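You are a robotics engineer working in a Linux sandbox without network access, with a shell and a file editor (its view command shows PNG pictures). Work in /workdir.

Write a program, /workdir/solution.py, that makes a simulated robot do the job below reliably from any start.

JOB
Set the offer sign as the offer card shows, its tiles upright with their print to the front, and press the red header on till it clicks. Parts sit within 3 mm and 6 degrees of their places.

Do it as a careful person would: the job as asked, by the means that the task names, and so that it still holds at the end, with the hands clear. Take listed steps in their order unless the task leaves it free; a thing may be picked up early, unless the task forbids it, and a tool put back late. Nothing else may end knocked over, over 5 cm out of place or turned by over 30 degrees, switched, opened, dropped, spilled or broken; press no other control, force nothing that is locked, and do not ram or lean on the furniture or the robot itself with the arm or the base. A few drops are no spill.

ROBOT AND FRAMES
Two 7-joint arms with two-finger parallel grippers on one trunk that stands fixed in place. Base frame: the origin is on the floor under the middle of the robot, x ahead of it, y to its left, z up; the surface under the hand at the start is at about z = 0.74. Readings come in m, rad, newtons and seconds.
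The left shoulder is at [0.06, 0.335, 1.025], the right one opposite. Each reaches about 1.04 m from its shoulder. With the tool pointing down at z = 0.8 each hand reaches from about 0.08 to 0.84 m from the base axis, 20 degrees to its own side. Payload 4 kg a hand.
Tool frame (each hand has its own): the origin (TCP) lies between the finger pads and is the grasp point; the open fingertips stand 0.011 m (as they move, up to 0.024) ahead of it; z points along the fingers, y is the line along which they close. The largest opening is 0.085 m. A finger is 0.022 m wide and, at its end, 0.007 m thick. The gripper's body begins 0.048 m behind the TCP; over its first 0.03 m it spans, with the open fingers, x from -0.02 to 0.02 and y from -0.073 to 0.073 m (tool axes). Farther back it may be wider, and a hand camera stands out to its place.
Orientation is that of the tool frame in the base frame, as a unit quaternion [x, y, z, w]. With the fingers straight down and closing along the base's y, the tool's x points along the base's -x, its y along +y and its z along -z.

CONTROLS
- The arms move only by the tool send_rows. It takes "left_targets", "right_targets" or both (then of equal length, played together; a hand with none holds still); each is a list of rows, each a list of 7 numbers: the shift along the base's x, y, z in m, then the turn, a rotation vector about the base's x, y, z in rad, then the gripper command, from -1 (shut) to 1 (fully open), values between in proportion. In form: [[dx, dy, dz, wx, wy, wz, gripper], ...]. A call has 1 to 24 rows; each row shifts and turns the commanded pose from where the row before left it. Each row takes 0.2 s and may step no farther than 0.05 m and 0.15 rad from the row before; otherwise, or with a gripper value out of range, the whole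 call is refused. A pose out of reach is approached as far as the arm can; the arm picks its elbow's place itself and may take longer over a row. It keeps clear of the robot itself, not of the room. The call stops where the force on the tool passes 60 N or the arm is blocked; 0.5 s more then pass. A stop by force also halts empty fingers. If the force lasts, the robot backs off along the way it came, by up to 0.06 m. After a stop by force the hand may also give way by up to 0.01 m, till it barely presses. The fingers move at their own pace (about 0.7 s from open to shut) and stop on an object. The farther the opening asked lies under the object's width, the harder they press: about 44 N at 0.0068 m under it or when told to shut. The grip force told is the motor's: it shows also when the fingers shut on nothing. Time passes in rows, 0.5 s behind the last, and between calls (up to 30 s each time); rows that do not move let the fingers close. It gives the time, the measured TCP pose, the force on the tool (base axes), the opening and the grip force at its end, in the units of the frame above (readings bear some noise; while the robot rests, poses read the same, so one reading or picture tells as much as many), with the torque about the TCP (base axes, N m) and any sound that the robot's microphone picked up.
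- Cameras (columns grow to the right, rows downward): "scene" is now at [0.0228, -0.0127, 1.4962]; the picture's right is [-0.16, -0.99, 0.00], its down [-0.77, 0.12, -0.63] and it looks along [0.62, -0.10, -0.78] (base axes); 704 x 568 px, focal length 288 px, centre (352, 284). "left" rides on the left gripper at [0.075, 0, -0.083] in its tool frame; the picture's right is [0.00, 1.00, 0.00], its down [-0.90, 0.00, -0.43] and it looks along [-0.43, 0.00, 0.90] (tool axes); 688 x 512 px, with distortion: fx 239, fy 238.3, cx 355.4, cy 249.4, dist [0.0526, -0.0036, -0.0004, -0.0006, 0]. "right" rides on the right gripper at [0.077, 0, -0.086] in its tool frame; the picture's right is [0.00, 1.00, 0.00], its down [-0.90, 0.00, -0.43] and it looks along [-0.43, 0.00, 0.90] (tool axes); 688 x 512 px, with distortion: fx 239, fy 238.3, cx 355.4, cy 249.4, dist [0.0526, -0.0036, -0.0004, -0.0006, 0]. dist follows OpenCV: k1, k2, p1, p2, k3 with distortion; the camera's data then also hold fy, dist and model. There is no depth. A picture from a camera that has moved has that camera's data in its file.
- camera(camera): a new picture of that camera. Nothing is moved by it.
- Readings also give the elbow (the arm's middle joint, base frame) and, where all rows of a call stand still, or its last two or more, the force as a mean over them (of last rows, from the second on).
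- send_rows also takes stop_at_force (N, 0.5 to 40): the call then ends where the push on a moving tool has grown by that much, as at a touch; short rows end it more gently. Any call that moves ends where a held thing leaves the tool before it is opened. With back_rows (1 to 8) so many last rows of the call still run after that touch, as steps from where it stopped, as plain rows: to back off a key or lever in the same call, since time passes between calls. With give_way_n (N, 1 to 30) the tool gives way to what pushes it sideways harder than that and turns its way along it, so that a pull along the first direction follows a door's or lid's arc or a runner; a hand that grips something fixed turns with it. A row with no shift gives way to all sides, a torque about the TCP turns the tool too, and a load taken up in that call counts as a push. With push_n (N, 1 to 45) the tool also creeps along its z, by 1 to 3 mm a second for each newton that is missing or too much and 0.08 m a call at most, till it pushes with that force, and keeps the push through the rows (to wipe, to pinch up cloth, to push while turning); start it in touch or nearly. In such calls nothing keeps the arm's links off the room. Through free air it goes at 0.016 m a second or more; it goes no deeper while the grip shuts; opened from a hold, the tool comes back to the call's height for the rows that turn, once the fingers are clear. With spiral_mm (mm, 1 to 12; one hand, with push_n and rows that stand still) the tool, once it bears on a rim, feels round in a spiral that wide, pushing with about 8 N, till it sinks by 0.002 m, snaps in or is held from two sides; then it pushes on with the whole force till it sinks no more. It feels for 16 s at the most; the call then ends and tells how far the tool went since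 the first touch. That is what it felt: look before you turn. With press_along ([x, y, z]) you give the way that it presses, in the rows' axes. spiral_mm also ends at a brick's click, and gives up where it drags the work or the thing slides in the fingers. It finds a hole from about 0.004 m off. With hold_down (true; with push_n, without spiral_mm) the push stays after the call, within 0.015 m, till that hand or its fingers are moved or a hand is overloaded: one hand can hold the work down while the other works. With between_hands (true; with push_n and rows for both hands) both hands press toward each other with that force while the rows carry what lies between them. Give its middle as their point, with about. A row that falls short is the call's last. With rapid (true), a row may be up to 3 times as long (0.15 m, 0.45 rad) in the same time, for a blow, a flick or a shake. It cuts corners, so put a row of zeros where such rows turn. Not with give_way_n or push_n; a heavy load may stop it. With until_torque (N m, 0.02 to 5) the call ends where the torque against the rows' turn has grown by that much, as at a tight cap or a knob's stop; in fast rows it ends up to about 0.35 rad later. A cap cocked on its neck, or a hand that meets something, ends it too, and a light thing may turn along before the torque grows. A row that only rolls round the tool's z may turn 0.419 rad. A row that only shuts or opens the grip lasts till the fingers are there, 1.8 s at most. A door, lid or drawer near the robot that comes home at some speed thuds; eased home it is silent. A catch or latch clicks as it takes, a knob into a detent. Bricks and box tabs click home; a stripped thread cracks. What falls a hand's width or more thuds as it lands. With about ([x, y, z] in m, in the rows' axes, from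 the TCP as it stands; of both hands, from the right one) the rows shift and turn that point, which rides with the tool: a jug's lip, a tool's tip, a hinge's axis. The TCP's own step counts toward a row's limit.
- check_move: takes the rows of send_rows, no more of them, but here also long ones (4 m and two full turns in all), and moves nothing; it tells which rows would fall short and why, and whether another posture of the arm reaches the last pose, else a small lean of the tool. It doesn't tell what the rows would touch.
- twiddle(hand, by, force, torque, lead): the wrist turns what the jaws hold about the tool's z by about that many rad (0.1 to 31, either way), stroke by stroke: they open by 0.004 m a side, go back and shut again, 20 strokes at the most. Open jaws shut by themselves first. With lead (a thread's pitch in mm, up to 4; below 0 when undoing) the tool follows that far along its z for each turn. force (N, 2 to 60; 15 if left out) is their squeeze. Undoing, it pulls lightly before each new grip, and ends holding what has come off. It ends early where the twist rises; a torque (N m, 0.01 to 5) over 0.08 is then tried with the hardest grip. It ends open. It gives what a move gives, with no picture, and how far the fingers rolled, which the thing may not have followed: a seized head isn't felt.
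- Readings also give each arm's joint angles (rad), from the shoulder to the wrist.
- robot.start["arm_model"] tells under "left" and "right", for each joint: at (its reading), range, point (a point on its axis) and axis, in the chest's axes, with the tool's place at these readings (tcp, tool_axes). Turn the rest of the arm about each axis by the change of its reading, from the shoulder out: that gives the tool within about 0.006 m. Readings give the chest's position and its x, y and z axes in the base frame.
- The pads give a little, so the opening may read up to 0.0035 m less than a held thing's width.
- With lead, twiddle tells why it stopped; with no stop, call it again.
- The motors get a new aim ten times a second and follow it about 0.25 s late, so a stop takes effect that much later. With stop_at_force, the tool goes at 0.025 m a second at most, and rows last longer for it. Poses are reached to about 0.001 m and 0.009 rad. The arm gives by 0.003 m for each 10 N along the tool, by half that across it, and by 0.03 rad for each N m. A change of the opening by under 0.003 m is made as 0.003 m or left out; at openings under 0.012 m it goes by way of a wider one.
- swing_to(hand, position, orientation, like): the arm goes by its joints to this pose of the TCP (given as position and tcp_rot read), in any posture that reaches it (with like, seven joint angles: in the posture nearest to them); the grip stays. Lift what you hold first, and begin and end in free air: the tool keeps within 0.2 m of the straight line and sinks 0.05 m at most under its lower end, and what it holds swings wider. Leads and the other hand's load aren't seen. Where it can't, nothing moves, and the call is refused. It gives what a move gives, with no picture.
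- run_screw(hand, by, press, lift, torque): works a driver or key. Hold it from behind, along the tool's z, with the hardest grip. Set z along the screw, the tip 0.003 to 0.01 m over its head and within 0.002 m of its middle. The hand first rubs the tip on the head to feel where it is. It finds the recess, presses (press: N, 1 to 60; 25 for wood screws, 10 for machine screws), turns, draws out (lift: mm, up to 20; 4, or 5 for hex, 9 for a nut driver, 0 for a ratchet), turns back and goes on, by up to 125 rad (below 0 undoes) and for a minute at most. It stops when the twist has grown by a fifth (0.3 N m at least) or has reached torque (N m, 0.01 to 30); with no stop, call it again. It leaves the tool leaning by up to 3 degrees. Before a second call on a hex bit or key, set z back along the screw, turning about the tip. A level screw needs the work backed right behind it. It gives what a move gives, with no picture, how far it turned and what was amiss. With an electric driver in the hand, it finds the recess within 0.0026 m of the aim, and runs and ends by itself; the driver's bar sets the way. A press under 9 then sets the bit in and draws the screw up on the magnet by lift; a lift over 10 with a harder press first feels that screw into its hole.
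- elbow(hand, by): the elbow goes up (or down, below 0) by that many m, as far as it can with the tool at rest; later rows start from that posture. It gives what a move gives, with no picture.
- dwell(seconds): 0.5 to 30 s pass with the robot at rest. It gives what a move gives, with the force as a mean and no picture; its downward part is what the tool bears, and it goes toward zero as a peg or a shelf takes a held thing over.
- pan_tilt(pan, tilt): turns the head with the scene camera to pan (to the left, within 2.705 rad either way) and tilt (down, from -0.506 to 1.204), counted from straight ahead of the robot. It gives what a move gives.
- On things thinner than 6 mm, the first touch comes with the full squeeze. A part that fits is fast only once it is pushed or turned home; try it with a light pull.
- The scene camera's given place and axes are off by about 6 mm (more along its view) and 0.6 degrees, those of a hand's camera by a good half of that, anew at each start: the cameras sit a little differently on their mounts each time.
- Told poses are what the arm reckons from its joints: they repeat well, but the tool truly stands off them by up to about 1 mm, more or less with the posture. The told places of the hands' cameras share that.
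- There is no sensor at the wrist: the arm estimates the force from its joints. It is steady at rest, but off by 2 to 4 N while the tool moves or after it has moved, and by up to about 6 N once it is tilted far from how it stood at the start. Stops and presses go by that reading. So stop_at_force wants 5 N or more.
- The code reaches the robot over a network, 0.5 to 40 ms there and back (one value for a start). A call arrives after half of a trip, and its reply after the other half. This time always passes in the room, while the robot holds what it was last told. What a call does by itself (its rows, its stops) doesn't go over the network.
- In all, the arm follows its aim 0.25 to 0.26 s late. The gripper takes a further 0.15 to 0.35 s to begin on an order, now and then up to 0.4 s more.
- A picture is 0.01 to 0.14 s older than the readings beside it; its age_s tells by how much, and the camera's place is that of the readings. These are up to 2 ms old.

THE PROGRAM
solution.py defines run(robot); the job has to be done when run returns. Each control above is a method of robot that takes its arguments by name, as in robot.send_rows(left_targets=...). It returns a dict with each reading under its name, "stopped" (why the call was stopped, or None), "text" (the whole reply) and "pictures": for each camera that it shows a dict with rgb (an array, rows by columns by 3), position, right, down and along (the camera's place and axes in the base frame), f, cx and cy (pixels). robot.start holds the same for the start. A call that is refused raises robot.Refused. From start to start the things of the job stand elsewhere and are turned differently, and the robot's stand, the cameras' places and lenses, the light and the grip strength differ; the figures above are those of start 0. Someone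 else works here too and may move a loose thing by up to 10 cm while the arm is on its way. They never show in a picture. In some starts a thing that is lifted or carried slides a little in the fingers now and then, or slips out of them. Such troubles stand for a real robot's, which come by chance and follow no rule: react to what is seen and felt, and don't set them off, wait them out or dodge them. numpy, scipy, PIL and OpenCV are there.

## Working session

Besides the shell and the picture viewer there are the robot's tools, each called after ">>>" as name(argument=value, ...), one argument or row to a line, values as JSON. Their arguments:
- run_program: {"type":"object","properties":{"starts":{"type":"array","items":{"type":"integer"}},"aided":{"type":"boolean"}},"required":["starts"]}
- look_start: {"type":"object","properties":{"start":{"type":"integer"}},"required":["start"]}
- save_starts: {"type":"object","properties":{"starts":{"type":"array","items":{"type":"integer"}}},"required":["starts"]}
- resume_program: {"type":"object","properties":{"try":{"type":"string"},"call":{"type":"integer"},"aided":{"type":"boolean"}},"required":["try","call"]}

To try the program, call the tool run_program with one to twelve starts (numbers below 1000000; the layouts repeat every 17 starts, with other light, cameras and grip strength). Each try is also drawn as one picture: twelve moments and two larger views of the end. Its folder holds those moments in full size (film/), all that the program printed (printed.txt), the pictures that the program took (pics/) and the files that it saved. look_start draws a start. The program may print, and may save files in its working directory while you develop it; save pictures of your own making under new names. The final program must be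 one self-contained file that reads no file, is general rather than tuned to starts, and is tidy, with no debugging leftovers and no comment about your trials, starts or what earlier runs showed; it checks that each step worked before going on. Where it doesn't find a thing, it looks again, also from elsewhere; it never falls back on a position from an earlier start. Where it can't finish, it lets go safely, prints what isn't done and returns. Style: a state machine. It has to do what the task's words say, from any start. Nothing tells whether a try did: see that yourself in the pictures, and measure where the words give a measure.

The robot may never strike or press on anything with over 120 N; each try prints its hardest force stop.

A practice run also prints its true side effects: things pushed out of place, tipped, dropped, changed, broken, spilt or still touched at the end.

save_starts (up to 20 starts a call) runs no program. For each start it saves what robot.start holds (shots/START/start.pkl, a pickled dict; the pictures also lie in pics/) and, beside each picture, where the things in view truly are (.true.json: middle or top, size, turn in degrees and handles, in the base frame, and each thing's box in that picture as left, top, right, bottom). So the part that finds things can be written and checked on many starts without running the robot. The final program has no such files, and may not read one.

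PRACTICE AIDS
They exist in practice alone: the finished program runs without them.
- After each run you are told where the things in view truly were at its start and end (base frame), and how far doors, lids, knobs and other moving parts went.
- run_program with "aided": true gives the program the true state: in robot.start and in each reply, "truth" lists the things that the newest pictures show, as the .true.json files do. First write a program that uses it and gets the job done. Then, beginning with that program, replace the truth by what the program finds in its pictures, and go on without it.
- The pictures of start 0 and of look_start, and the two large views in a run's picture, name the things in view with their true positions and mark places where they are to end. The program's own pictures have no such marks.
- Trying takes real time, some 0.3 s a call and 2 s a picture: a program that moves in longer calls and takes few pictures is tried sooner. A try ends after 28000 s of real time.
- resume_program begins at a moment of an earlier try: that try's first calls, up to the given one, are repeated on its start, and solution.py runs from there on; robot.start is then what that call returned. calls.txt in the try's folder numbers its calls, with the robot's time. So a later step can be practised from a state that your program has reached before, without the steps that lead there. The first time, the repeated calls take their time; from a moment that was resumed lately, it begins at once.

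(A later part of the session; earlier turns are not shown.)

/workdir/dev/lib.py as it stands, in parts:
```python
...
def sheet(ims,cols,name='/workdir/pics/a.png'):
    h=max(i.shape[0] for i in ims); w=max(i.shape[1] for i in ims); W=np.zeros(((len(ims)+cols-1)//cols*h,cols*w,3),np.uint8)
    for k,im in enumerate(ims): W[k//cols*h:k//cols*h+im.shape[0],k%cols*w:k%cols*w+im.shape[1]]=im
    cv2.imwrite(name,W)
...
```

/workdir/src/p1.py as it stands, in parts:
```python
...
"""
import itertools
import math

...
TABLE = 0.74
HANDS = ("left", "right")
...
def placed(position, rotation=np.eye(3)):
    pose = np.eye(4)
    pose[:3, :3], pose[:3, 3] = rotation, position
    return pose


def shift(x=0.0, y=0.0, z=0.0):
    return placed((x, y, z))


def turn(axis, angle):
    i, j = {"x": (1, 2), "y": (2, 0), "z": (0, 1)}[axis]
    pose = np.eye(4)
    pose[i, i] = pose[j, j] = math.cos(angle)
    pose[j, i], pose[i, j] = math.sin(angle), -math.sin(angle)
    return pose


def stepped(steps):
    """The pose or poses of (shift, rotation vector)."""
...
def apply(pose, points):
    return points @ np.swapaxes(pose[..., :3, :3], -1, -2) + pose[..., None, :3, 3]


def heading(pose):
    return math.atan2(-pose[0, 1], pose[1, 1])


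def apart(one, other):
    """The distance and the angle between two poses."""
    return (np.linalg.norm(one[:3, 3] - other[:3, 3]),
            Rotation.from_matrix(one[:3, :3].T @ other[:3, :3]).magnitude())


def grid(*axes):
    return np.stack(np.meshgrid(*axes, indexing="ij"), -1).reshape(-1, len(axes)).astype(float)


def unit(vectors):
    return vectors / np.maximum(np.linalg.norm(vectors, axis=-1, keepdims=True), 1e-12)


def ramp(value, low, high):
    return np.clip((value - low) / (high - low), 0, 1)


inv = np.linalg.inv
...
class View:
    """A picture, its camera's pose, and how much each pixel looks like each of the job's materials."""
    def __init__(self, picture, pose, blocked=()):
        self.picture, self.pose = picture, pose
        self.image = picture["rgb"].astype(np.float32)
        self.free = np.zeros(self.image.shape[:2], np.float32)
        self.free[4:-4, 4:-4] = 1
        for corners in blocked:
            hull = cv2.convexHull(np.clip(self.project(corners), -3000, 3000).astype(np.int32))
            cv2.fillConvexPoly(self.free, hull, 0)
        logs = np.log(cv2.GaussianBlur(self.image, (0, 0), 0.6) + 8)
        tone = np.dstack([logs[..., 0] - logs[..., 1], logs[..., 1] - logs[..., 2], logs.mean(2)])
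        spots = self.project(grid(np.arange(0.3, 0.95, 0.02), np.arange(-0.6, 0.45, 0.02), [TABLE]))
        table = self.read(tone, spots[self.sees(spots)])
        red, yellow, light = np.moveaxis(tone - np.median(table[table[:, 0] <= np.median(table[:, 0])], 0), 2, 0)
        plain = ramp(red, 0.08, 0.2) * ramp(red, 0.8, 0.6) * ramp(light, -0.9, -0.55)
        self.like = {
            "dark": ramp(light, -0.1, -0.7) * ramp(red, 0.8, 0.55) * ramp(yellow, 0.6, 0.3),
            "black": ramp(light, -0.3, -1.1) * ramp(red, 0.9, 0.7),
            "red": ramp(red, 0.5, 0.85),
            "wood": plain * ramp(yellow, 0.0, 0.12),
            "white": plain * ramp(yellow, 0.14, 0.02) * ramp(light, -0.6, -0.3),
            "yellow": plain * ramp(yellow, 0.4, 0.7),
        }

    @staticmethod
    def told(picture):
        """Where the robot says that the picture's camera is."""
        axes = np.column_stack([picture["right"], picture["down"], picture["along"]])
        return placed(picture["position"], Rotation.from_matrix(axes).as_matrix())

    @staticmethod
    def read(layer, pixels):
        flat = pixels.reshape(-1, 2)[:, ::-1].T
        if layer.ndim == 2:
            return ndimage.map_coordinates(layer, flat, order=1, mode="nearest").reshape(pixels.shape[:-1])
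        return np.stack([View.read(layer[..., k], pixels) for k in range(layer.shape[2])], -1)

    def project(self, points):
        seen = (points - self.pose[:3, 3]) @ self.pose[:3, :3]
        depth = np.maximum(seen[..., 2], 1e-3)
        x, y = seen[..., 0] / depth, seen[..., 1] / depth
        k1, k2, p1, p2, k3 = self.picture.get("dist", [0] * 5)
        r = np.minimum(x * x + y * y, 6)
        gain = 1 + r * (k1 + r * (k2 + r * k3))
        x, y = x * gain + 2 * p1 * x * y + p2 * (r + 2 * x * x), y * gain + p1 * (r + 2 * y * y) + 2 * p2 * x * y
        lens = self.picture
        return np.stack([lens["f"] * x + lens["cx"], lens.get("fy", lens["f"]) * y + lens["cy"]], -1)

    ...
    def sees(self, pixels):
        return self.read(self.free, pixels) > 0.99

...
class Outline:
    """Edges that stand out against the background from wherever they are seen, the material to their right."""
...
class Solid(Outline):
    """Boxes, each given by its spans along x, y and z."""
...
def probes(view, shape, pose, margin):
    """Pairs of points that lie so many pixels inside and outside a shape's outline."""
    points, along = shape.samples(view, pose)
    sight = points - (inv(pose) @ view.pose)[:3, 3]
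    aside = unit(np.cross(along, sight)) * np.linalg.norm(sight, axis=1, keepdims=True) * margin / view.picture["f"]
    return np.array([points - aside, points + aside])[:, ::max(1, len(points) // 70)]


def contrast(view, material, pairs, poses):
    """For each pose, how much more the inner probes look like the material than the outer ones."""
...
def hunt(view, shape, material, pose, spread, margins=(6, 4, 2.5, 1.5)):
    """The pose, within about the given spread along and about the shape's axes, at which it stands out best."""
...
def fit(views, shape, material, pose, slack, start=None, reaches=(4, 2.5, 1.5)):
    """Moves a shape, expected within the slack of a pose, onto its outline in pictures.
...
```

```bash
cd /workdir; python3 - <<'E'
s=open('src/p1.py').read()
a=s.index("    @staticmethod\n    def read("); b=s.index("    def project(")
s=s[:a]+'''    @staticmethod
    def read(layer, pixels):
        """A layer's values at pixels, which come as a list or as a table."""
        shape = pixels.shape[:-1] + layer.shape[2:]
        if not pixels.size:
            return np.zeros(shape)
        table = np.clip(pixels, -9, 9999).reshape(len(pixels), -1, 2).astype(np.float32)
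        return cv2.remap(layer, table, None, cv2.INTER_LINEAR, borderMode=cv2.BORDER_REPLICATE).reshape(shape)

    def unblocked(self):
        """The same view with no part of it taken as hidden by the gripper."""
        view = copy.copy(self)
        view.free = np.pad(np.ones_like(self.free)[4:-4, 4:-4], 4)
        return view

'''+s[b:]
s=s.replace("import itertools\n","import copy\nimport itertools\n")
s=s.replace('''        self.free = np.zeros(self.image.shape[:2], np.float32)
        self.free[4:-4, 4:-4] = 1
''','''        self.free = np.pad(np.ones_like(self.image[4:-4, 4:-4, 0]), 4)
''')
open('src/p1.py','w').write(s)
E
cat > src/p2.py <<'E'


# ---------------------------------------------------------------- the things of the job

TILE_SIZE = np.array([0.008, 0.044, 0.046])
HEADER_SIZE = np.array([0.026, 0.220, 0.038])
FRAME_TOP, FRAME_SILL, FRAME_PITCH = 0.1745, 0.022, 0.0511
ROWS, COLUMNS = 3, 4

TILE = Solid(np.outer(TILE_SIZE, (-0.5, 0.5)))
HEADER = Solid(np.outer(HEADER_SIZE, (-0.5, 0.5)))
STAND = Solid([(-0.1, 0.1), (-0.1, 0.1), (0, 0.016)])
STAND_SLOTS = [shift(x, y, 0.029) for x in (-0.085, 0, 0.085) for y in (0.07, 0, -0.07)]
FRAME = Solid(
    [(-0.0503, 0.0503), (-0.1198, 0.1198), (0, 0.0063)],
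    [(0.0047, 0.0089), (-0.1056, 0.1056), (0, FRAME_TOP)],
    *([(-0.0083, 0.0089), (side * 0.1012, side * 0.1056), (0, FRAME_TOP)] for side in (-1, 1)),
    *([(-0.0083, -0.0054), (side * 0.0955, side * 0.1056), (0, FRAME_TOP)] for side in (-1, 1)),
    *([(-0.0083, 0.0089), (y - 0.0018, y + 0.0018), (0, FRAME_TOP)] for y in (-FRAME_PITCH, 0, FRAME_PITCH)),
    *([(-0.0083, -0.0054), (y - 0.0072, y + 0.0072), (0, FRAME_TOP)] for y in (-FRAME_PITCH, 0, FRAME_PITCH)))


def on_table(x, y, angle=0.0):
    return shift(x, y, TABLE) @ turn("z", angle)


def levelled(pose):
    return shift(*pose[:3, 3]) @ turn("z", heading(pose))


def place_in_frame(row, column):
    """The middle of a tile in the frame's axes; row 0 is the bottom one, column 0 the left one."""
    return shift(-0.0003, ((COLUMNS - 1) / 2 - column) * FRAME_PITCH, FRAME_SILL + (row + 0.5) * TILE_SIZE[2])


def sweep(view, shape, material, middle, spread, count=1):
    """The places on the table, within a spread (x, y, turn) of a middle, where a shape stands out best."""
    spans = [np.arange(-reach, reach + step / 2, step) for reach, step in zip(spread, (0.015, 0.015, 0.13))]
    poses = stepped(grid(spans[0] + middle[0, 3], spans[1] + middle[1, 3], [TABLE], [0], [0], spans[2] + heading(middle)))
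    margin = 0.013 * view.picture["f"] / np.linalg.norm(view.pose[:3, 3] - middle[:3, 3])
    scores = contrast(view, material, probes(view, shape, middle, margin), poses)
    found = []
    while len(found) < count and scores.max() > 0.3:
        best = poses[scores.argmax()]
        found.append(hunt(view, shape, material, best, (0.02, 0.02, 0, 0, 0, 0.13), (margin, margin / 2, 1.5)))
        scores[np.linalg.norm(poses[:, :2, 3] - best[:2, 3], axis=1) < 0.19] = 0
    return found


def measure(view, shape, material, guess, spread=0.0):
    """The exact pose of a thing that rests within a spread of a guess, or None if the picture doesn't show it there."""
    if spread:
        guess = hunt(view, shape, material, guess, np.r_[spread, spread, 0, 0, 0, 4 * spread])
    pose, share = fit([view], shape, material, guess, (0.005, 0.005, 0.001, 0.002, 0.002, 0.03))
    return pose if share > 0.45 else None


def patches(view, material, height, middle, reach):
    """The patches of a material as seen from above, were they at that height: (pose, length, width) of each."""
    step = 0.002
    xs, ys = (middle[axis, 3] + np.arange(-reach[axis], reach[axis], step) for axis in (0, 1))
    pixels = view.project(grid(xs, ys, [height]).reshape(len(xs), len(ys), 3))
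    mask = (view.read(view.like[material], pixels) > 0.5) & view.sees(pixels)
    labels, count = ndimage.label(ndimage.binary_closing(mask, iterations=2))
    found = []
    for label in range(1, count + 1):
        cells = np.argwhere(labels == label)
        if len(cells) > 60:
            centre, sides, angle = cv2.minAreaRect((cells * step + (xs[0], ys[0])).astype(np.float32))
            across = math.radians(angle + 90 * (sides[0] > sides[1]))
            across = (across + math.pi / 2) % math.pi - math.pi / 2
            found.append((shift(*centre, height) @ turn("z", across), max(sides), min(sides)))
    return found


def find_bars(view, middle, reach):
    """Where red bars of the header's size lie, the nearest to the middle first."""
    bars = [pose for pose, length, width in patches(view, "red", TABLE + 0.02, middle, reach)
            if 0.19 < length < 0.28 and 0.02 < width < 0.075]
    return sorted(bars, key=lambda pose: apart(pose, middle)[0])


# ---------------------------------------------------------------- reading prints

class Print:
    """The colour of a tile's face and the ink on it, centred and scaled to one height."""

    def __init__(self, colours, yellow, inside=True):
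        self.yellow = yellow
        green = colours[..., 1]
        ink = inside * (1 - green / np.percentile(green[inside & (green >= 0)], 75))
        self.inked = ink.max() > 0.25
        ink = ramp(ink, 0.15 * ink.max(), 0.85 * ink.max() + 1e-6).astype(np.float32)
        moments = cv2.moments(ink ** 2 + 1e-9)
        centre = np.array([moments["m10"], moments["m01"]]) / moments["m00"]
        height = math.sqrt(moments["mu02"] / moments["m00"])
        window = grid(np.linspace(-2.5, 2.5, 25), np.linspace(-3.5, 3.5, 35))[:, ::-1].reshape(25, 35, 2) * height
        self.shapes = []
        for stretch in (0.8, 0.87, 0.93, 1, 1.07, 1.15, 1.25):
            shape = cv2.GaussianBlur(View.read(np.pad(ink, 1), centre + 1 + window * (stretch, 1)), (0, 0), 0.8)
            self.shapes.append(unit((shape - shape.mean()).ravel()))

    def likeness(self, other):
        if not (self.inked and other.inked) or self.yellow != other.yellow:
            return 0.0
        return float(np.max(np.array(self.shapes) @ other.shapes[3]))


def read_tile(view, pose, half_width=0.019, foot=-0.011):
    """The print of a tile at a pose, or None if no tile's face is seen there."""
    ys, zs = np.arange(half_width, -half_width, -0.0007), np.arange(0.02, foot, -0.0007)
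    face = grid([-TILE_SIZE[0] / 2], ys, zs).reshape(len(ys), len(zs), 3).transpose(1, 0, 2)
    pixels = view.project(apply(pose, face))
    white, yellow = (view.read(view.like[material], pixels).mean() for material in ("white", "yellow"))
    if max(white, yellow) < 0.5 or not view.sees(pixels).all():
        return None
    return Print(view.read(view.image, pixels), yellow > white)


def read_card(view, middle):
    """The prints of the sign drawn on a card that stands at about a pose, by (row, column), or None."""
    ys, zs = np.arange(0.4, -0.4, -0.001), np.arange(0.22, -0.22, -0.001)
    pixels = view.project(apply(middle, grid([0], ys, zs).reshape(len(ys), len(zs), 3).transpose(1, 0, 2)))
    colours, yellow = view.read(view.image, pixels), view.read(view.like["yellow"], pixels)
    green = colours[..., 1] * view.sees(pixels)
    for level in (0.7, 0.8, 0.6):
        labels, _ = ndimage.label(ndimage.binary_opening(green > level * ndimage.maximum_filter(green, 21), iterations=1))
        cells = []
        for label, box in enumerate(ndimage.find_objects(labels), 1):
            mask = labels[box] == label
            if 22 < min(mask.shape) and max(mask.shape) < 100:
                hull = cv2.convexHull(np.argwhere(mask)[:, ::-1].astype(np.int32))
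                inside = cv2.fillConvexPoly(np.zeros(mask.shape, np.uint8), hull, 1) > 0
                if inside.mean() > 0.55 and mask.sum() < 0.97 * inside.sum():
                    cells.append((np.argwhere(inside).mean(0)[::-1] + (box[1].start, box[0].start), box, inside))
        for seed in cells if len(cells) >= ROWS * COLUMNS else ():
            near = sorted(cells, key=lambda cell: np.linalg.norm(cell[0] - seed[0]))[:ROWS * COLUMNS]
            prints = read_cells(near, colours, yellow)
            if prints:
                return prints
    return None


def read_cells(cells, colours, yellow):
    """The prints of bright cells by (row, column), or None unless they stand in the sign's rows and columns."""
    cells = sorted(cells, key=lambda cell: -cell[0][1])
    cells = [cell for row in range(ROWS)
             for cell in sorted(cells[row * COLUMNS:(row + 1) * COLUMNS], key=lambda cell: cell[0][0])]
    places = list(itertools.product(range(ROWS), range(COLUMNS)))
    lattice, centres = np.array(places, float)[:, ::-1] * (1, -1), np.array([cell[0] for cell in cells])
    warp = cv2.findHomography(lattice, centres)[0]
    if warp is None or np.abs(cv2.perspectiveTransform(lattice[None], warp)[0] - centres).max() > 5:
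        return None
    prints = {}
    for place, spot, (_, box, inside) in zip(places, lattice, cells):
        square = grid(np.linspace(-0.5, 0.5, 60), np.linspace(-0.5, 0.5, 60))[:, ::-1] + spot
        pixels = cv2.perspectiveTransform(square[None], warp).reshape(60, 60, 2)
        core = np.zeros(yellow.shape, np.float32)
        core[box] = ndimage.binary_erosion(inside, iterations=3)
        prints[place] = Print(View.read(colours, pixels), yellow[box][inside].mean() > 0.3, View.read(core, pixels) > 0.5)
    return prints
E
cat > src/p3.py <<'E'


# ---------------------------------------------------------------- the arms

FULL_GAP = 0.085
CLEAR_HEIGHT = TABLE + 0.25
UPRIGHT = turn("x", math.pi)
SHOULDERS = {"left": np.array([0.06, 0.33, 1.025]), "right": np.array([0.06, -0.33, 1.025])}
JOINT_SIGNS = {"left": np.array([-1, 1, 1, 1, 1, 1, 1]), "right": np.array([1, 1, -1, 1, -1, 1, -1])}
JOINT_LIMITS = np.array([3.05, 2.2, 3.05, 2.53, 3.05, 2.04, 3.05])
UPPER_ARM, FOREARM, WRIST_TO_TOOL = 0.4208, 0.3144, 0.3095

# The edges of one open finger and half the palm that the hand's camera sees against the room, in tool axes.
FINGER_EDGES = np.array([
    [(12.2, -72.1, -49.2), (12.3, -73.2, -40.2)], [(7.5, -67.8, -33.8), (7.1, -63.1, -31.7)],
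    [(7.5, -55.3, -22.3), (7.6, -55.2, -10.5)], [(11.0, -50.3, 7.3), (11.0, -43.9, 8.1)],
    [(9.6, -42.53, 11.15), (-3.4, -42.53, 11.6)], [(-10.95, -42.52, 4.4), (-10.8, -42.44, -28.0)],
    [(9.5, -15.4, -50.0), (9.7, -15.4, -48.5)], [(9.95, -15.2, -47.87), (10.05, -9.0, -47.92)],
    [(9.9, -8.0, -47.8), (9.8, -1.9, -49.4)]]) / 1000
GRIPPER_EDGES = np.vstack([FINGER_EDGES, FINGER_EDGES[:, ::-1] * (1, -1, 1)])


def leaning(tilt):
    """The tool pointing down and by so many degrees ahead, its camera on the far side."""
    return turn("y", -math.radians(tilt)) @ UPRIGHT


def raised(pose, by):
    return shift(z=by) @ pose


def gripper_bulk(gap):
    """Boxes, in tool axes, that hold the gripper's fingers and palm at an opening."""
    half = gap / 2
    boxes = [[(-0.02, 0.016), (-0.076, 0.076), (-0.1, -0.046)]]
    for side in (-1, 1):
        boxes += [[(-0.012, 0.012), (side * (half - 0.001), side * (half + 0.015)), (-0.035, 0.026 - 0.14 * gap)],
                  [(-0.01, 0.017), (side * min(half, 0.02), side * (half + 0.036)), (-0.07, -0.012 - 0.14 * gap)]]
    return Solid(*boxes)


def posture(hand, tool, now=None):
    """Comfortable joint angles for a tool pose, elbow up and inside the shoulder's line, and their cost."""
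    wrist = tool[:3, 3] - WRIST_TO_TOOL * tool[:3, 2] - SHOULDERS[hand]
    span = np.linalg.norm(wrist)
    best = None, math.inf
    if not 0.26 < span < 0.725:
        return best
    side = unit(np.cross((0, 0, 1), wrist))
    up = np.cross(wrist, side) / span
    along = (UPPER_ARM ** 2 - FOREARM ** 2 + span ** 2) / (2 * span)
    for swivel in np.radians(np.arange(-48, 49, 8)):
        elbow = along * wrist / span + math.sqrt(UPPER_ARM ** 2 - along ** 2) * (math.cos(swivel) * up + math.sin(swivel) * side)
        axes, angles = np.eye(3), []
        for link in (elbow, wrist - elbow):
            x, y, z = unit(axes.T @ link)
            angles += [math.atan2(y, x), math.acos(z)]
            axes = axes @ (turn("z", angles[-2]) @ turn("y", angles[-1]))[:3, :3]
        rest = axes.T @ tool[:3, :3] @ turn("z", math.pi)[:3, :3]
        for sign in (1, -1):
            joints = JOINT_SIGNS[hand] * (angles + [math.atan2(sign * rest[1, 2], sign * rest[0, 2]),
                                                    sign * math.acos(np.clip(rest[2, 2], -1, 1)),
                                                    math.atan2(sign * rest[2, 1], -sign * rest[2, 0])])
            cost = (swivel ** 2 + 4 * max(0, 0.4 - abs(joints[5])) + 0.03 * (joints[4] ** 2 + joints[6] ** 2)
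                    + 10 * np.maximum(0, np.abs(joints) - JOINT_LIMITS + 0.25).sum() + 40 * max(0, span - 0.68)
                    + (30 * max(0, elbow[1] - 0.01) if hand == "left" else 5 * max(0, -elbow[1] - 0.1))
                    + (0 if now is None else 0.15 * np.abs(joints - now).max()))
            if cost < best[1]:
                best = joints, cost
    return best


class Arm:
    """One arm with its gripper and camera."""

    def __init__(self, robot, hand):
        self.robot, self.hand, self.reply = robot, hand, robot.start
        self.aim, self.opening = self.tool, FULL_GAP
        self.mount = inv(self.tool) @ View.told(robot.start["pictures"][hand])

    def __getitem__(self, reading):
        return np.array(self.reply[f"{self.hand}_{reading}"])

    @property
    def tool(self):
        return placed(self["position"], Rotation.from_quat(self["tcp_rot"]).as_matrix())

    def heard(self, sound):
        return sound in str(self.reply.get("heard", ""))

    def calibrate(self, picture):
        """Finds how the camera truly sits from the open gripper's outline in a picture; tells whether it did."""
        view = View(picture, View.told(picture))
        view.pose = np.eye(4)
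        outline = Outline(apply(inv(self.mount), GRIPPER_EDGES))
        seen = hunt(view, outline, "black", np.eye(4), (0.008, 0.008, 0.014, 0.004, 0.004, 0.01), (8, 5, 3, 2))
        seen, share = fit([view], outline, "black", np.eye(4), (0.0025, 0.0025, 0.005, 0.004, 0.004, 0.004), seen, (5, 3, 2, 1.5))
        if share > 0.55:
            self.mount = self.mount @ inv(seen)
        return share > 0.55

    def look(self):
        self.reply = self.robot.camera(camera=self.hand)
        bulk = apply(self.tool, gripper_bulk(float(self["finger_gap"])).corners)
        return View(self.reply["pictures"][self.hand], self.tool @ self.mount, bulk)

    def move(self, *goals, pace=0.04, rest=0, opening=None, **options):
        """Goes straight through poses, by so much a row; tells whether nothing stopped it."""
        self.opening = self.opening if opening is None else opening
        grip, rows = 2 * self.opening / FULL_GAP - 1, []
        for goal in goals:
            way = np.r_[goal[:3, 3] - self.aim[:3, 3], Rotation.from_matrix(goal[:3, :3] @ self.aim[:3, :3].T).as_rotvec()]
            count = max(1, math.ceil(np.linalg.norm(way[:3]) / pace), math.ceil(np.linalg.norm(way[3:]) / 0.11))
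            rows += [(way / count).tolist() + [grip]] * count
            self.aim = goal
        rows += [[0.0] * 6 + [grip]] * rest
        for first in range(0, len(rows), 24):
            self.reply = self.robot.send_rows(**{f"{self.hand}_targets": rows[first:first + 24]}, **options)
            if self.reply["stopped"]:
                break
        if self.reply["stopped"] or apart(self.aim, self.tool)[0] > 0.006:
            self.aim = self.tool
            return False
        return True

    def grip(self, opening):
        """Sets the fingers and gives the opening at which they came to rest."""
        self.move(opening=opening, rest=1)
        return float(self["finger_gap"])

    def travel(self, goal, carrying=False):
        """Goes up to the clear height, across and down to a pose; tells whether it got there."""
        here, there = (raised(pose, max(0, CLEAR_HEIGHT - pose[2, 3])) for pose in (self.aim, goal))
        if carrying:
            return self.move(here, there, goal)
        if self.aim[2, 3] < CLEAR_HEIGHT - 0.005:
            self.move(here)
        joints = posture(self.hand, there, self["joint angles"])[0]
        try:
            if joints is not None:
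                self.reply = self.robot.swing_to(
                    hand=self.hand, position=there[:3, 3].tolist(), like=joints.tolist(),
                    orientation=Rotation.from_matrix(there[:3, :3]).as_quat().tolist())
                self.aim = self.tool if self.reply["stopped"] else there
        except self.robot.Refused:
            pass
        return self.move(there, goal)

    def vantage(self, eye, points):
        """The handiest tool pose that has the camera at an eye point and points in view, clear of the fingers."""
        ahead, best = points.mean(0) - eye, (math.inf, None)
        for tilt, spin in itertools.product(range(0, 61, 10), range(0, 360, 45)):
            tool = turn("z", math.atan2(ahead[1], ahead[0])) @ leaning(tilt) @ turn("z", math.radians(spin))
            tool[:3, 3] = eye - (tool @ self.mount)[:3, 3]
            seen = apply(inv(tool @ self.mount), points)
            right, down = (seen[:, :2] / np.maximum(seen[:, 2:], 1e-3)).T
            hidden = max(0, np.abs(right).max() - 1.2, down.max() - 0.08, -down.min() - 0.9)
            if hidden < 0.3:
                cost = 20 * hidden + sum(posture(self.hand, pose, self["joint angles"])[1]
                                         for pose in (tool, raised(tool, max(0, CLEAR_HEIGHT - tool[2, 3]))))
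                best = min(best, (cost, tool), key=lambda choice: choice[0])
        return best[1]
E
cat > dev/t1.py <<'E'


def save(name, arm):
    import pickle
    pickle.dump({'pic':dict(arm.reply['pictures'][arm.hand]),'last':{k:v for k,v in arm.reply.items() if k!='pictures'},'mount':arm.mount},open(name+'.pkl','wb'))
def run(robot):
    import pickle
    np.set_printoptions(precision=4,suppress=True,linewidth=200)
    arms={h:Arm(robot,h) for h in HANDS}
    for h,y in zip(HANDS,(.28,-.36)):
        print('cal',arms[h].calibrate(robot.start['pictures'][h]), arms[h].travel(shift(.48,y,1.1)@leaning(25)),arms[h]['joint angles'],arms[h].reply['time'])
    pic=robot.camera(camera='scene')['pictures']['scene']; pickle.dump(dict(pic),open('scene.pkl','wb'))
    sv=View(pic,View.told(pic))
    fr=sweep(sv,FRAME,'dark',on_table(.72,0),(.22,.33,.4)); st=sorted(sweep(sv,STAND,'wood',on_table(.65,0),(.3,.6,.78),2),key=lambda p:-p[1,3]); bars=find_bars(sv,on_table(.55,0),(.25,.4))
    print([[p[0,3],p[1,3],heading(p)] for p in fr+st+bars])
    for h in HANDS: arms[h].look(); save('over_'+h,arms[h])
    F=fr[0]
    for h,s in zip(HANDS,st):
        a=arms[h]
        if h=='left':
            mid=shift(F[0,3]+.22,s[1,3],.87)
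            g=a.vantage(np.array([F[0,3]-.08,s[1,3],1.07]),apply(mid,grid([0],[-.18,.18],[-.12,.11])))
            print('card',g[:3,3],g[:3,0],g[:3,2],a.travel(g),a['joint angles'],a['elbow'],a.reply['time']); v=a.look(); save('card',a); print(read_card(v,mid) is not None)
        g=a.vantage(apply(s,np.array([[-.21,0,.2]]))[0],apply(s,grid([-.1,.1],[-.1,.1],[.0,.05])))
        print('stand',g[:3,3],g[:3,0],g[:3,2],a.travel(g),a['joint angles'],a['elbow'],a.reply['time']); a.look(); save('stand_'+h,a)
        print(a.travel(shift(.48,.28 if h=='left' else -.36,1.1)@leaning(25)),a['joint angles'],a.reply['time'])
    if abs(F[1,3]+.11)<.02 and F[0,3]<.69:
        a=arms['right']; base=shift(.66,-.1,.99)@leaning(28); a.travel(base); rng=np.random.default_rng(1)
        for k in range(30):
            g=shift(*rng.uniform(-1,1,3)*(.02 if k%2 else .002))@base; a.move(g,pace=.01,rest=k%3); print(k%2,k%3,((a.tool-g)[:3,3]*1000).round(1),round(apart(a.tool,g)[1]*1000,1))
E
cat src/p[123].py dev/t1.py > solution.py; python3 -c "import solution"
```

```text
(no output)
```

>>> run_program(
  starts=[0,5,6],
)

```text
start 0: the program crashed; ended at 18 s after 6 calls; force stops 0; side effects: none; picture: runs/006_start0/film.png
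truly, at the start (base frame, m): letter n tile middle [0.535, 0.218, 0.769], turned -65.0 degrees; figure seven tile middle [0.565, 0.155, 0.769], turned -65.0 degrees; letter s tile middle [0.595, 0.092, 0.769], turned -65.0 degrees; stroke tile middle [0.612, 0.255, 0.769], turned -65.0 degrees; letter d tile middle [0.672, 0.128, 0.769], turned -65.0 degrees; letter l tile middle [0.688, 0.291, 0.769], turned -65.0 degrees; letter p tile middle [0.557, -0.287, 0.769], turned -114.0 degrees; letter y tile middle [0.528, -0.351, 0.769], turned -114.0 degrees; rupee tile middle [0.499, -0.414, 0.769], turned -114.0 degrees; letter i tile middle [0.634, -0.322, 0.769], turned -114.0 degrees; figure nine tile middle [0.605, -0.386, 0.769], turned -114.0 degrees; letter o tile middle [0.576, -0.449, 0.769], turned -114.0 degrees; red sign header middle [0.505, -0.072, 0.759], turned -63.0 degrees; figure six tile middle [0.642, 0.192, 0.769], turned -65.0 degrees; tile stand middle [0.642, 0.192, 0.748], turned -65.0 degrees; tile stand middle [0.605, -0.386, 0.748], turned -114.0 degrees
truly, at the end (base frame, m): letter n tile middle [0.535, 0.218, 0.769], turned -65.0 degrees; figure seven tile middle [0.565, 0.155, 0.769], turned -65.0 degrees; letter s tile middle [0.595, 0.092, 0.769], turned -65.0 degrees; stroke tile middle [0.612, 0.255, 0.769], turned -65.0 degrees; letter d tile middle [0.672, 0.128, 0.769], turned -65.0 degrees; letter l tile middle [0.688, 0.291, 0.769], turned -65.0 degrees; letter p tile middle [0.557, -0.287, 0.769], turned -114.0 degrees; letter y tile middle [0.528, -0.351, 0.769], turned -114.0 degrees; rupee tile middle [0.499, -0.414, 0.769], turned -114.0 degrees; letter i tile middle [0.634, -0.322, 0.769], turned -114.0 degrees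; figure nine tile middle [0.605, -0.386, 0.769], turned -114.0 degrees; letter o tile middle [0.576, -0.449, 0.769], turned -114.0 degrees; red sign header middle [0.505, -0.072, 0.759], turned -63.0 degrees; tile stand middle [0.605, -0.386, 0.748], turned -114.0 degrees; figure six tile middle [0.642, 0.192, 0.769], turned -65.0 degrees; figure one tile middle [0.683, -0.421, 0.769], turned -114.0 degrees
cal True True [ 1.977  0.175  2.058  1.836 -0.222  0.962  0.143] 9.0
cal True True [-1.925  0.051 -1.829  1.794  0.005  0.927  0.101] 17.3
[[np.float64(0.667954537794696), np.float64(-0.10275063319513329), -0.013077745107529268], [np.float64(0.6477035826222983), np.float64(0.2021629917416834), 0.4291889092807283], [np.float64(0.607037283616062), np.float64(-0.37684557976486677), -0.42599024888588705], [np.float64(0.5073999762535095), np.float64(-0.06679999828338623), 0.46364789024633435]]
Traceback (most recent call last):
  File "solution.py", line 615, in run
    for h in HANDS: arms[h].look(); save('over_'+h,arms[h])
                    ~~~~~~~~~~~~^^
  File "solution.py", line 541, in look
    bulk = apply(self.tool, gripper_bulk(float(self["finger_gap"])).corners)
                 ^^^^^^^^^
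  File "solution.py", line 523, in tool
    return placed(self["position"], Rotation.from_quat(self["tcp_rot"]).as_matrix())
                  ~~~~^^^^^^^^^^^^
  File "solution.py", line 519, in __getitem__
    return np.array(self.reply[f"{self.hand}_{reading}"])
                    ~~~~~~~~~~^^^^^^^^^^^^^^^^^^^^^^^^^^
KeyError: 'left_position'

start 5: the program crashed; ended at 17 s after 6 calls; force stops 0; side effects: none; picture: runs/006_start5/film.png
truly, at the start (base frame, m): letter n tile middle [0.535, 0.272, 0.769], turned -97.0 degrees; figure seven tile middle [0.526, 0.203, 0.769], turned -97.0 degrees; letter s tile middle [0.518, 0.133, 0.769], turned -97.0 degrees; stroke tile middle [0.619, 0.262, 0.769], turned -97.0 degrees; letter d tile middle [0.602, 0.123, 0.769], turned -97.0 degrees; letter l tile middle [0.704, 0.252, 0.769], turned -97.0 degrees; letter p tile middle [0.678, -0.287, 0.769], turned -90.0 degrees; letter y tile middle [0.678, -0.357, 0.769], turned -90.0 degrees; rupee tile middle [0.678, -0.427, 0.769], turned -90.0 degrees; letter i tile middle [0.763, -0.287, 0.769], turned -90.0 degrees; figure nine tile middle [0.763, -0.357, 0.769], turned -90.0 degrees; letter o tile middle [0.763, -0.427, 0.769], turned -90.0 degrees; red sign header middle [0.606, -0.107, 0.753], turned -134.0 degrees; figure six tile middle [0.611, 0.193, 0.769], turned -97.0 degrees; tile stand middle [0.611, 0.193, 0.748], turned -97.0 degrees
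truly, at the end (base frame, m): letter n tile middle [0.535, 0.272, 0.769], turned -97.0 degrees; figure seven tile middle [0.526, 0.203, 0.769], turned -97.0 degrees; letter s tile middle [0.518, 0.133, 0.769], turned -97.0 degrees; stroke tile middle [0.619, 0.262, 0.769], turned -97.0 degrees; letter d tile middle [0.602, 0.123, 0.769], turned -97.0 degrees; letter l tile middle [0.704, 0.252, 0.769], turned -97.0 degrees; letter p tile middle [0.678, -0.287, 0.769], turned -90.0 degrees; letter y tile middle [0.678, -0.357, 0.769], turned -90.0 degrees; rupee tile middle [0.678, -0.427, 0.769], turned -90.0 degrees; letter i tile middle [0.763, -0.287, 0.769], turned -90.0 degrees; figure nine tile middle [0.763, -0.357, 0.769], turned -90.0 degrees; letter o tile middle [0.763, -0.427, 0.769], turned -90.0 degrees; red sign header middle [0.606, -0.107, 0.753], turned -134.0 degrees; figure six tile middle [0.611, 0.193, 0.769], turned -97.0 degrees; tile stand middle [0.611, 0.193, 0.748], turned -97.0 degrees
cal True True [ 1.963  0.19   2.059  1.841 -0.241  0.96   0.164] 8.8
cal True True [ 1.754  0.176  2.107  1.843 -0.344  0.993  0.461] 16.4
[[np.float64(0.7902342677256184), np.float64(-0.06009920221219586), 0.0035312324581523403], [np.float64(0.6263003192337757), np.float64(0.1924036258640444), -0.11702261964111804], [np.float64(0.7847221275159647), np.float64(-0.3635073827202082), 0.019916761741341955], [np.float64(0.618727445602417), np.float64(-0.1078297346830368), -0.7695265222489032]]
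Traceback (most recent call last):
  File "solution.py", line 615, in run
    for h in HANDS: arms[h].look(); save('over_'+h,arms[h])
                    ~~~~~~~~~~~~^^
  File "solution.py", line 541, in look
    bulk = apply(self.tool, gripper_bulk(float(self["finger_gap"])).corners)
                 ^^^^^^^^^
  File "solution.py", line 523, in tool
    return placed(self["position"], Rotation.from_quat(self["tcp_rot"]).as_matrix())
                  ~~~~^^^^^^^^^^^^
  File "solution.py", line 519, in __getitem__
    return np.array(self.reply[f"{self.hand}_{reading}"])
                    ~~~~~~~~~~^^^^^^^^^^^^^^^^^^^^^^^^^^
KeyError: 'left_position'

start 6: the program crashed; ended at 16 s after 6 calls; force stops 0; side effects: none; picture: runs/006_start6/film.png
truly, at the start (base frame, m): letter n tile middle [0.578, 0.383, 0.769], turned -99.0 degrees; figure seven tile middle [0.567, 0.314, 0.769], turned -99.0 degrees; letter s tile middle [0.556, 0.245, 0.769], turned -99.0 degrees; stroke tile middle [0.662, 0.37, 0.769], turned -99.0 degrees; letter d tile middle [0.64, 0.232, 0.769], turned -99.0 degrees; letter l tile middle [0.746, 0.357, 0.769], turned -99.0 degrees; letter p tile middle [0.638, -0.169, 0.769], turned -88.0 degrees; letter y tile middle [0.641, -0.239, 0.769], turned -88.0 degrees; rupee tile middle [0.644, -0.309, 0.769], turned -88.0 degrees; letter i tile middle [0.723, -0.166, 0.769], turned -88.0 degrees; figure nine tile middle [0.726, -0.236, 0.769], turned -88.0 degrees; letter o tile middle [0.729, -0.306, 0.769], turned -88.0 degrees; red sign header middle [0.538, 0.025, 0.759], turned -68.0 degrees
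truly, at the end (base frame, m): letter n tile middle [0.578, 0.383, 0.769], turned -99.0 degrees; figure seven tile middle [0.567, 0.314, 0.769], turned -99.0 degrees; letter s tile middle [0.556, 0.245, 0.769], turned -99.0 degrees; stroke tile middle [0.662, 0.37, 0.769], turned -99.0 degrees; letter d tile middle [0.64, 0.232, 0.769], turned -99.0 degrees; letter l tile middle [0.746, 0.357, 0.769], turned -99.0 degrees; letter p tile middle [0.638, -0.169, 0.769], turned -88.0 degrees; letter y tile middle [0.641, -0.239, 0.769], turned -88.0 degrees; rupee tile middle [0.644, -0.309, 0.769], turned -88.0 degrees; letter i tile middle [0.723, -0.166, 0.769], turned -88.0 degrees; figure nine tile middle [0.726, -0.236, 0.769], turned -88.0 degrees; letter o tile middle [0.729, -0.306, 0.769], turned -88.0 degrees; red sign header middle [0.538, 0.025, 0.759], turned -68.0 degrees; figure six tile middle [0.651, 0.301, 0.769], turned -99.0 degrees; red bumper middle [0.57, -0.49, 0.751], turned -90.0 degrees; tile stand middle [0.651, 0.301, 0.748], turned -99.0 degrees
cal True True [ 1.972  0.185  2.061  1.84  -0.23   0.958  0.152] 8.0
cal True True [ 1.73   0.18   2.089  1.843 -0.356  0.995  0.469] 15.5
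[[np.float64(0.6829179219790907), np.float64(0.05748997246187573), -0.006251465279923575], [np.float64(0.6701688731267457), np.float64(0.32113813538274966), -0.14723177811172328], [np.float64(0.7453556775611568), np.float64(-0.21890118563340108), 0.06966220828162673], [np.float64(0.5534472465515137), np.float64(0.03928490728139877), 0.42019661942795583]]
Traceback (most recent call last):
  File "solution.py", line 615, in run
    for h in HANDS: arms[h].look(); save('over_'+h,arms[h])
                    ~~~~~~~~~~~~^^
  File "solution.py", line 541, in look
    bulk = apply(self.tool, gripper_bulk(float(self["finger_gap"])).corners)
                 ^^^^^^^^^
  File "solution.py", line 523, in tool
    return placed(self["position"], Rotation.from_quat(self["tcp_rot"]).as_matrix())
                  ~~~~^^^^^^^^^^^^
  File "solution.py", line 519, in __getitem__
    return np.array(self.reply[f"{self.hand}_{reading}"])
                    ~~~~~~~~~~^^^^^^^^^^^^^^^^^^^^^^^^^^
KeyError: 'left_position'
```

```bash
cd /workdir; python3 - <<'E'
s=open('src/p3.py').read()
s=s.replace('''        self.mount = inv(self.tool) @ View.told(robot.start["pictures"][hand])
''','''        self.mount = self.told_mount = inv(self.tool) @ View.told(robot.start["pictures"][hand])
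''')
s=s.replace('''        self.reply = self.robot.camera(camera=self.hand)
        bulk = apply(self.tool, gripper_bulk(float(self["finger_gap"])).corners)
        return View(self.reply["pictures"][self.hand], self.tool @ self.mount, bulk)
''','''        picture = self.robot.camera(camera=self.hand)["pictures"][self.hand]
        tool = View.told(picture) @ inv(self.told_mount)
        return View(picture, tool @ self.mount, apply(tool, gripper_bulk(float(self["finger_gap"])).corners))
''')
open('src/p3.py','w').write(s)
s=open('dev/t1.py').read()
s=s.replace("def save(name, arm):","def save(name, arm, v):").replace("dict(arm.reply['pictures'][arm.hand])","dict(v.picture),'pose':v.pose,'free':v.free>0")
s=s.replace("arms[h].look(); save('over_'+h,arms[h])","save('over_'+h,arms[h],arms[h].look())").replace("save('card',a)","save('card',a,v)").replace("a.look(); save('stand_'+h,a)","save('stand_'+h,a,a.look())")
s=s.replace("shift(.48,y,1.1)","shift(.52,y,1.05)").replace("shift(.48,.28 if h=='left' else -.36,1.1)","shift(.52,.28 if h=='left' else -.36,1.05)").replace("print([[p[0,3],p[1,3],heading(p)] for p in fr+st+bars])","print(np.round([[p[0,3],p[1,3],heading(p)] for p in fr+st+bars],3).tolist())")
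open('dev/t1.py','w').write(s)
E
cat src/p[123].py dev/t1.py > solution.py; python3 -c "import solution"; cat runs/006_start0/pics/*left.json | head -30 | tr -d '\n ' | cut -c1-700
```

```text
{"position":[0.351,0.1731,1.1923],"right":[0.0005,1.0,-0.0001],"down":[0.9019,-0.0004,0.4318],"along":[0.4318,-0.0002,-0.9019],"f":239.0,"cx":355.4,"cy":249.4,"fy":238.3,"dist":[0.0526,-0.0036,-0.0004,-0.0006,0],"model":"radial","age_s":0.04}{"position":[0.5141,0.2795,1.2065],"right":[-0.0031,-1.0,0.0025],"down":[-0.9999,0.0031,0.0114],"along":[-0.0114,-0.0024,-0.9999],"f":239.0,"cx":355.4,"cy":249.4,"fy":238.3,"dist":[0.0526,-0.0036,-0.0004,-0.0006,0],"model":"radial","age_s":0.046}
```

>>> run_program(
  starts=[0,5],
)

```text
start 0: the program ran to its end; ended at 90 s after 55 calls; force stops 0; side effects: none; picture: runs/007_start0/film.png
truly, at the start (base frame, m): letter n tile middle [0.535, 0.218, 0.769], turned -65.0 degrees; figure seven tile middle [0.565, 0.155, 0.769], turned -65.0 degrees; letter s tile middle [0.595, 0.092, 0.769], turned -65.0 degrees; stroke tile middle [0.612, 0.255, 0.769], turned -65.0 degrees; letter d tile middle [0.672, 0.128, 0.769], turned -65.0 degrees; letter l tile middle [0.688, 0.291, 0.769], turned -65.0 degrees; letter p tile middle [0.557, -0.287, 0.769], turned -114.0 degrees; letter y tile middle [0.528, -0.351, 0.769], turned -114.0 degrees; rupee tile middle [0.499, -0.414, 0.769], turned -114.0 degrees; letter i tile middle [0.634, -0.322, 0.769], turned -114.0 degrees; figure nine tile middle [0.605, -0.386, 0.769], turned -114.0 degrees; letter o tile middle [0.576, -0.449, 0.769], turned -114.0 degrees; red sign header middle [0.505, -0.072, 0.759], turned -63.0 degrees; figure six tile middle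 [0.642, 0.192, 0.769], turned -65.0 degrees; tile stand middle [0.642, 0.192, 0.748], turned -65.0 degrees; tile stand middle [0.605, -0.386, 0.748], turned -114.0 degrees
truly, at the end (base frame, m): letter n tile middle [0.535, 0.218, 0.769], turned -65.0 degrees; figure seven tile middle [0.565, 0.155, 0.769], turned -65.0 degrees; letter s tile middle [0.595, 0.092, 0.769], turned -65.0 degrees; stroke tile middle [0.612, 0.255, 0.769], turned -65.0 degrees; letter d tile middle [0.672, 0.128, 0.769], turned -65.0 degrees; letter l tile middle [0.688, 0.291, 0.769], turned -65.0 degrees; letter p tile middle [0.557, -0.287, 0.769], turned -114.0 degrees; letter y tile middle [0.528, -0.351, 0.769], turned -114.0 degrees; rupee tile middle [0.499, -0.414, 0.769], turned -114.0 degrees; letter i tile middle [0.634, -0.322, 0.769], turned -114.0 degrees; figure nine tile middle [0.605, -0.386, 0.769], turned -114.0 degrees; letter o tile middle [0.576, -0.449, 0.769], turned -114.0 degrees; red sign header middle [0.505, -0.072, 0.759], turned -63.0 degrees; figure six tile middle [0.642, 0.192, 0.769], turned -65.0 degrees; tile stand middle [0.642, 0.192, 0.748], turned -65.0 degrees; tile stand middle [0.605, -0.386, 0.748], turned -114.0 degrees
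cal True True [ 0.813  0.099  0.74   1.862 -0.042  0.773 -0.061] 9.5
cal True True [ 0.705  0.101  0.887  1.871 -0.204  0.784  0.276] 17.3
[[0.669, -0.103, -0.019], [0.646, 0.202, 0.433], [0.608, -0.376, -0.444], [0.507, -0.067, 0.464]]
card [0.6277 0.2012 0.9533] [0.5   0.    0.866] [ 0.866 -0.    -0.5  ] True [ 0.614  0.497  0.284  2.243 -0.417 -0.609  0.042] [0.2279 0.2179 1.394 ] 23.1
True
stand [0.5656 0.166  0.9219] [-0.6954 -0.3214 -0.6428] [ 0.5835  0.2697 -0.766 ] True [0.684 0.496 0.051 1.923 1.087 0.661 1.19 ] [0.219  0.2079 1.395 ] 30.1
True [ 0.888  0.099  0.822  1.869 -0.052  0.766 -0.054] 36.9
stand [ 0.5154 -0.3352  0.9228] [-0.6917  0.3292 -0.6428] [ 0.5804 -0.2762 -0.766 ] True [0.393 0.293 0.134 2.299 1.587 0.401 0.949] [ 0.1752 -0.288   1.427 ] 42.7
True [-0.052  0.089  0.049  1.852 -0.066  0.768  0.14 ] 49.6
0 0 [ 0.3 -0.6 -0.3] 5.0
1 1 [ 0.3 -0.5  0.1] 5.0
0 2 [0.2 0.3 0.6] 5.0
1 0 [-0.  -0.7 -0.3] 3.5
0 1 [ 0.3 -0.2  0.5] 5.0
1 2 [0.2 0.  0.2] 5.0
0 0 [ 0.2 -0.3 -0.5] 5.0
1 1 [-0.1  0.6  0.1] 3.5
0 2 [-0.2  0.2 -0.4] 5.0
1 0 [-0.2 -0.5 -0.8] 5.0
0 1 [-0.1  0.1 -0.2] 5.0
1 2 [-0.7  0.2 -0.9] 5.0
0 0 [ 0.1  0.4 -0.1] 5.0
1 1 [ 0.5 -0.6  0.2] 5.0
0 2 [ 0.2 -0.4  0.1] 5.0
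1 0 [ 0.1 -0.1  0.3] 5.0
0 1 [ 0.  -0.5  0.2] 5.0
1 2 [ 0.4 -0.6  0.2] 5.0
0 0 [0.2 0.2 0.3] 3.5
1 1 [ 0.1 -0.4 -0.1] 5.0
0 2 [ 0.  -0.1  0.2] 5.0
1 0 [ 0.2  0.2 -0.4] 5.0
0 1 [-0.2 -0.3  0.5] 4.5
1 2 [-0.  -0.2  0.5] 5.0
0 0 [-0.4  0.6  1. ] 3.5
1 1 [-0.4  0.3  0.6] 5.0
0 2 [ 0.3 -0.2  0.9] 5.0
1 0 [-0.1 -0.1  0.9] 3.5
0 1 [0.2 0.3 0.9] 4.5
1 2 [ 0.4 -0.3  1.1] 5.0

start 5: the program ran to its end; ended at 60 s after 23 calls; force stops 0; side effects: none; picture: runs/007_start5/film.png
truly, at the start (base frame, m): letter n tile middle [0.535, 0.272, 0.769], turned -97.0 degrees; figure seven tile middle [0.526, 0.203, 0.769], turned -97.0 degrees; letter s tile middle [0.518, 0.133, 0.769], turned -97.0 degrees; stroke tile middle [0.619, 0.262, 0.769], turned -97.0 degrees; letter d tile middle [0.602, 0.123, 0.769], turned -97.0 degrees; letter l tile middle [0.704, 0.252, 0.769], turned -97.0 degrees; letter p tile middle [0.678, -0.287, 0.769], turned -90.0 degrees; letter y tile middle [0.678, -0.357, 0.769], turned -90.0 degrees; rupee tile middle [0.678, -0.427, 0.769], turned -90.0 degrees; letter i tile middle [0.763, -0.287, 0.769], turned -90.0 degrees; figure nine tile middle [0.763, -0.357, 0.769], turned -90.0 degrees; letter o tile middle [0.763, -0.427, 0.769], turned -90.0 degrees; red sign header middle [0.606, -0.107, 0.753], turned -134.0 degrees; figure six tile middle [0.611, 0.193, 0.769], turned -97.0 degrees; tile stand middle [0.611, 0.193, 0.748], turned -97.0 degrees
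truly, at the end (base frame, m): letter n tile middle [0.535, 0.272, 0.769], turned -97.0 degrees; figure seven tile middle [0.526, 0.203, 0.769], turned -97.0 degrees; letter s tile middle [0.518, 0.133, 0.769], turned -97.0 degrees; stroke tile middle [0.619, 0.262, 0.769], turned -97.0 degrees; letter d tile middle [0.602, 0.123, 0.769], turned -97.0 degrees; letter l tile middle [0.704, 0.252, 0.769], turned -97.0 degrees; letter p tile middle [0.678, -0.287, 0.769], turned -90.0 degrees; letter y tile middle [0.678, -0.357, 0.769], turned -90.0 degrees; rupee tile middle [0.678, -0.427, 0.769], turned -90.0 degrees; letter i tile middle [0.763, -0.287, 0.769], turned -90.0 degrees; figure nine tile middle [0.763, -0.357, 0.769], turned -90.0 degrees; letter o tile middle [0.763, -0.427, 0.769], turned -90.0 degrees; red sign header middle [0.606, -0.107, 0.753], turned -134.0 degrees; figure six tile middle [0.611, 0.193, 0.769], turned -97.0 degrees; tile stand middle [0.611, 0.193, 0.748], turned -97.0 degrees; tile stand middle [0.763, -0.357, 0.748], turned -90.0 degrees
cal True True [ 0.852  0.101  0.782  1.862 -0.044  0.773 -0.059] 9.0
cal True True [ 0.77   0.106  0.962  1.873 -0.222  0.789  0.297] 17.1
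[[0.792, -0.059, 0.004], [0.626, 0.195, -0.133], [0.785, -0.364, 0.019], [0.619, -0.108, -0.772]]
card [0.7434 0.1936 0.9644] [0.5   0.    0.866] [ 0.866 -0.    -0.5  ] True [ 0.302  0.62  -0.017  1.864 -0.658 -0.457  0.454] [0.2952 0.2631 1.368 ] 22.9
False
stand [0.5269 0.2091 0.927 ] [-0.7592  0.1019 -0.6428] [ 0.6371 -0.0855 -0.766 ] True [ 1.265  0.532  1.288  2.321  1.307 -0.469  1.6  ] [0.1349 0.124  1.3839] 33.8
True [ 0.23   0.091  0.093  1.847  0.072  0.773 -0.175] 42.3
stand [ 0.6896 -0.3669  0.9237] [-0.7659 -0.0149 -0.6428] [ 0.6427  0.0125 -0.766 ] True [ 0.096  0.538  0.276  1.848  1.861 -0.22   1.306] [ 0.2769 -0.3151  1.3849] 51.2
True [-0.819  0.154 -0.826  1.831  0.148  0.771 -0.058] 59.8
```

```bash
cd /workdir; cat > dev/ld.py <<'E'
import sys; sys.path.insert(0,'/workdir/dev')
from lib import *
def load(f):
    d=pickle.load(open(f,'rb'))
    if 'pic' not in d: return View(d,View.told(d))
    v=View(d['pic'],d['pic']['pose'],d['pic'].get('bulk',())); 
    if 'free' in d['pic']:
        gap=d['last'].get('left_finger_gap' if 'left' in f or 'card' in f else 'right_finger_gap'); v=View(d['pic'],d['pic']['pose'],apply(d['pic']['pose']@inv(d['mount']),gripper_bulk(gap).corners))
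    return v
E
python3 - <<'E'
import sys; sys.path.insert(0,'dev')
from ld import *
ims=[]
for r in ('007_start0','007_start5'):
    for n in ('card','stand_left','stand_right'):
        v=load(f'runs/{r}/{n}.pkl'); im=v.image[:,:,::-1].copy(); im[v.free==0]+=[40,0,0]; ims.append(np.clip(im,0,255).astype(np.uint8))
sheet([ims[k] for k in (0,3,1,4,2,5)],2)
E
```

```text
Traceback (most recent call last):
  File "<stdin>", line 6, in <module>
  File "/workdir/dev/ld.py", line 6, in load
    v=View(d['pic'],d['pic']['pose'],d['pic'].get('bulk',()));
                    ~~~~~~~~^^^^^^^^
KeyError: 'pose'
```

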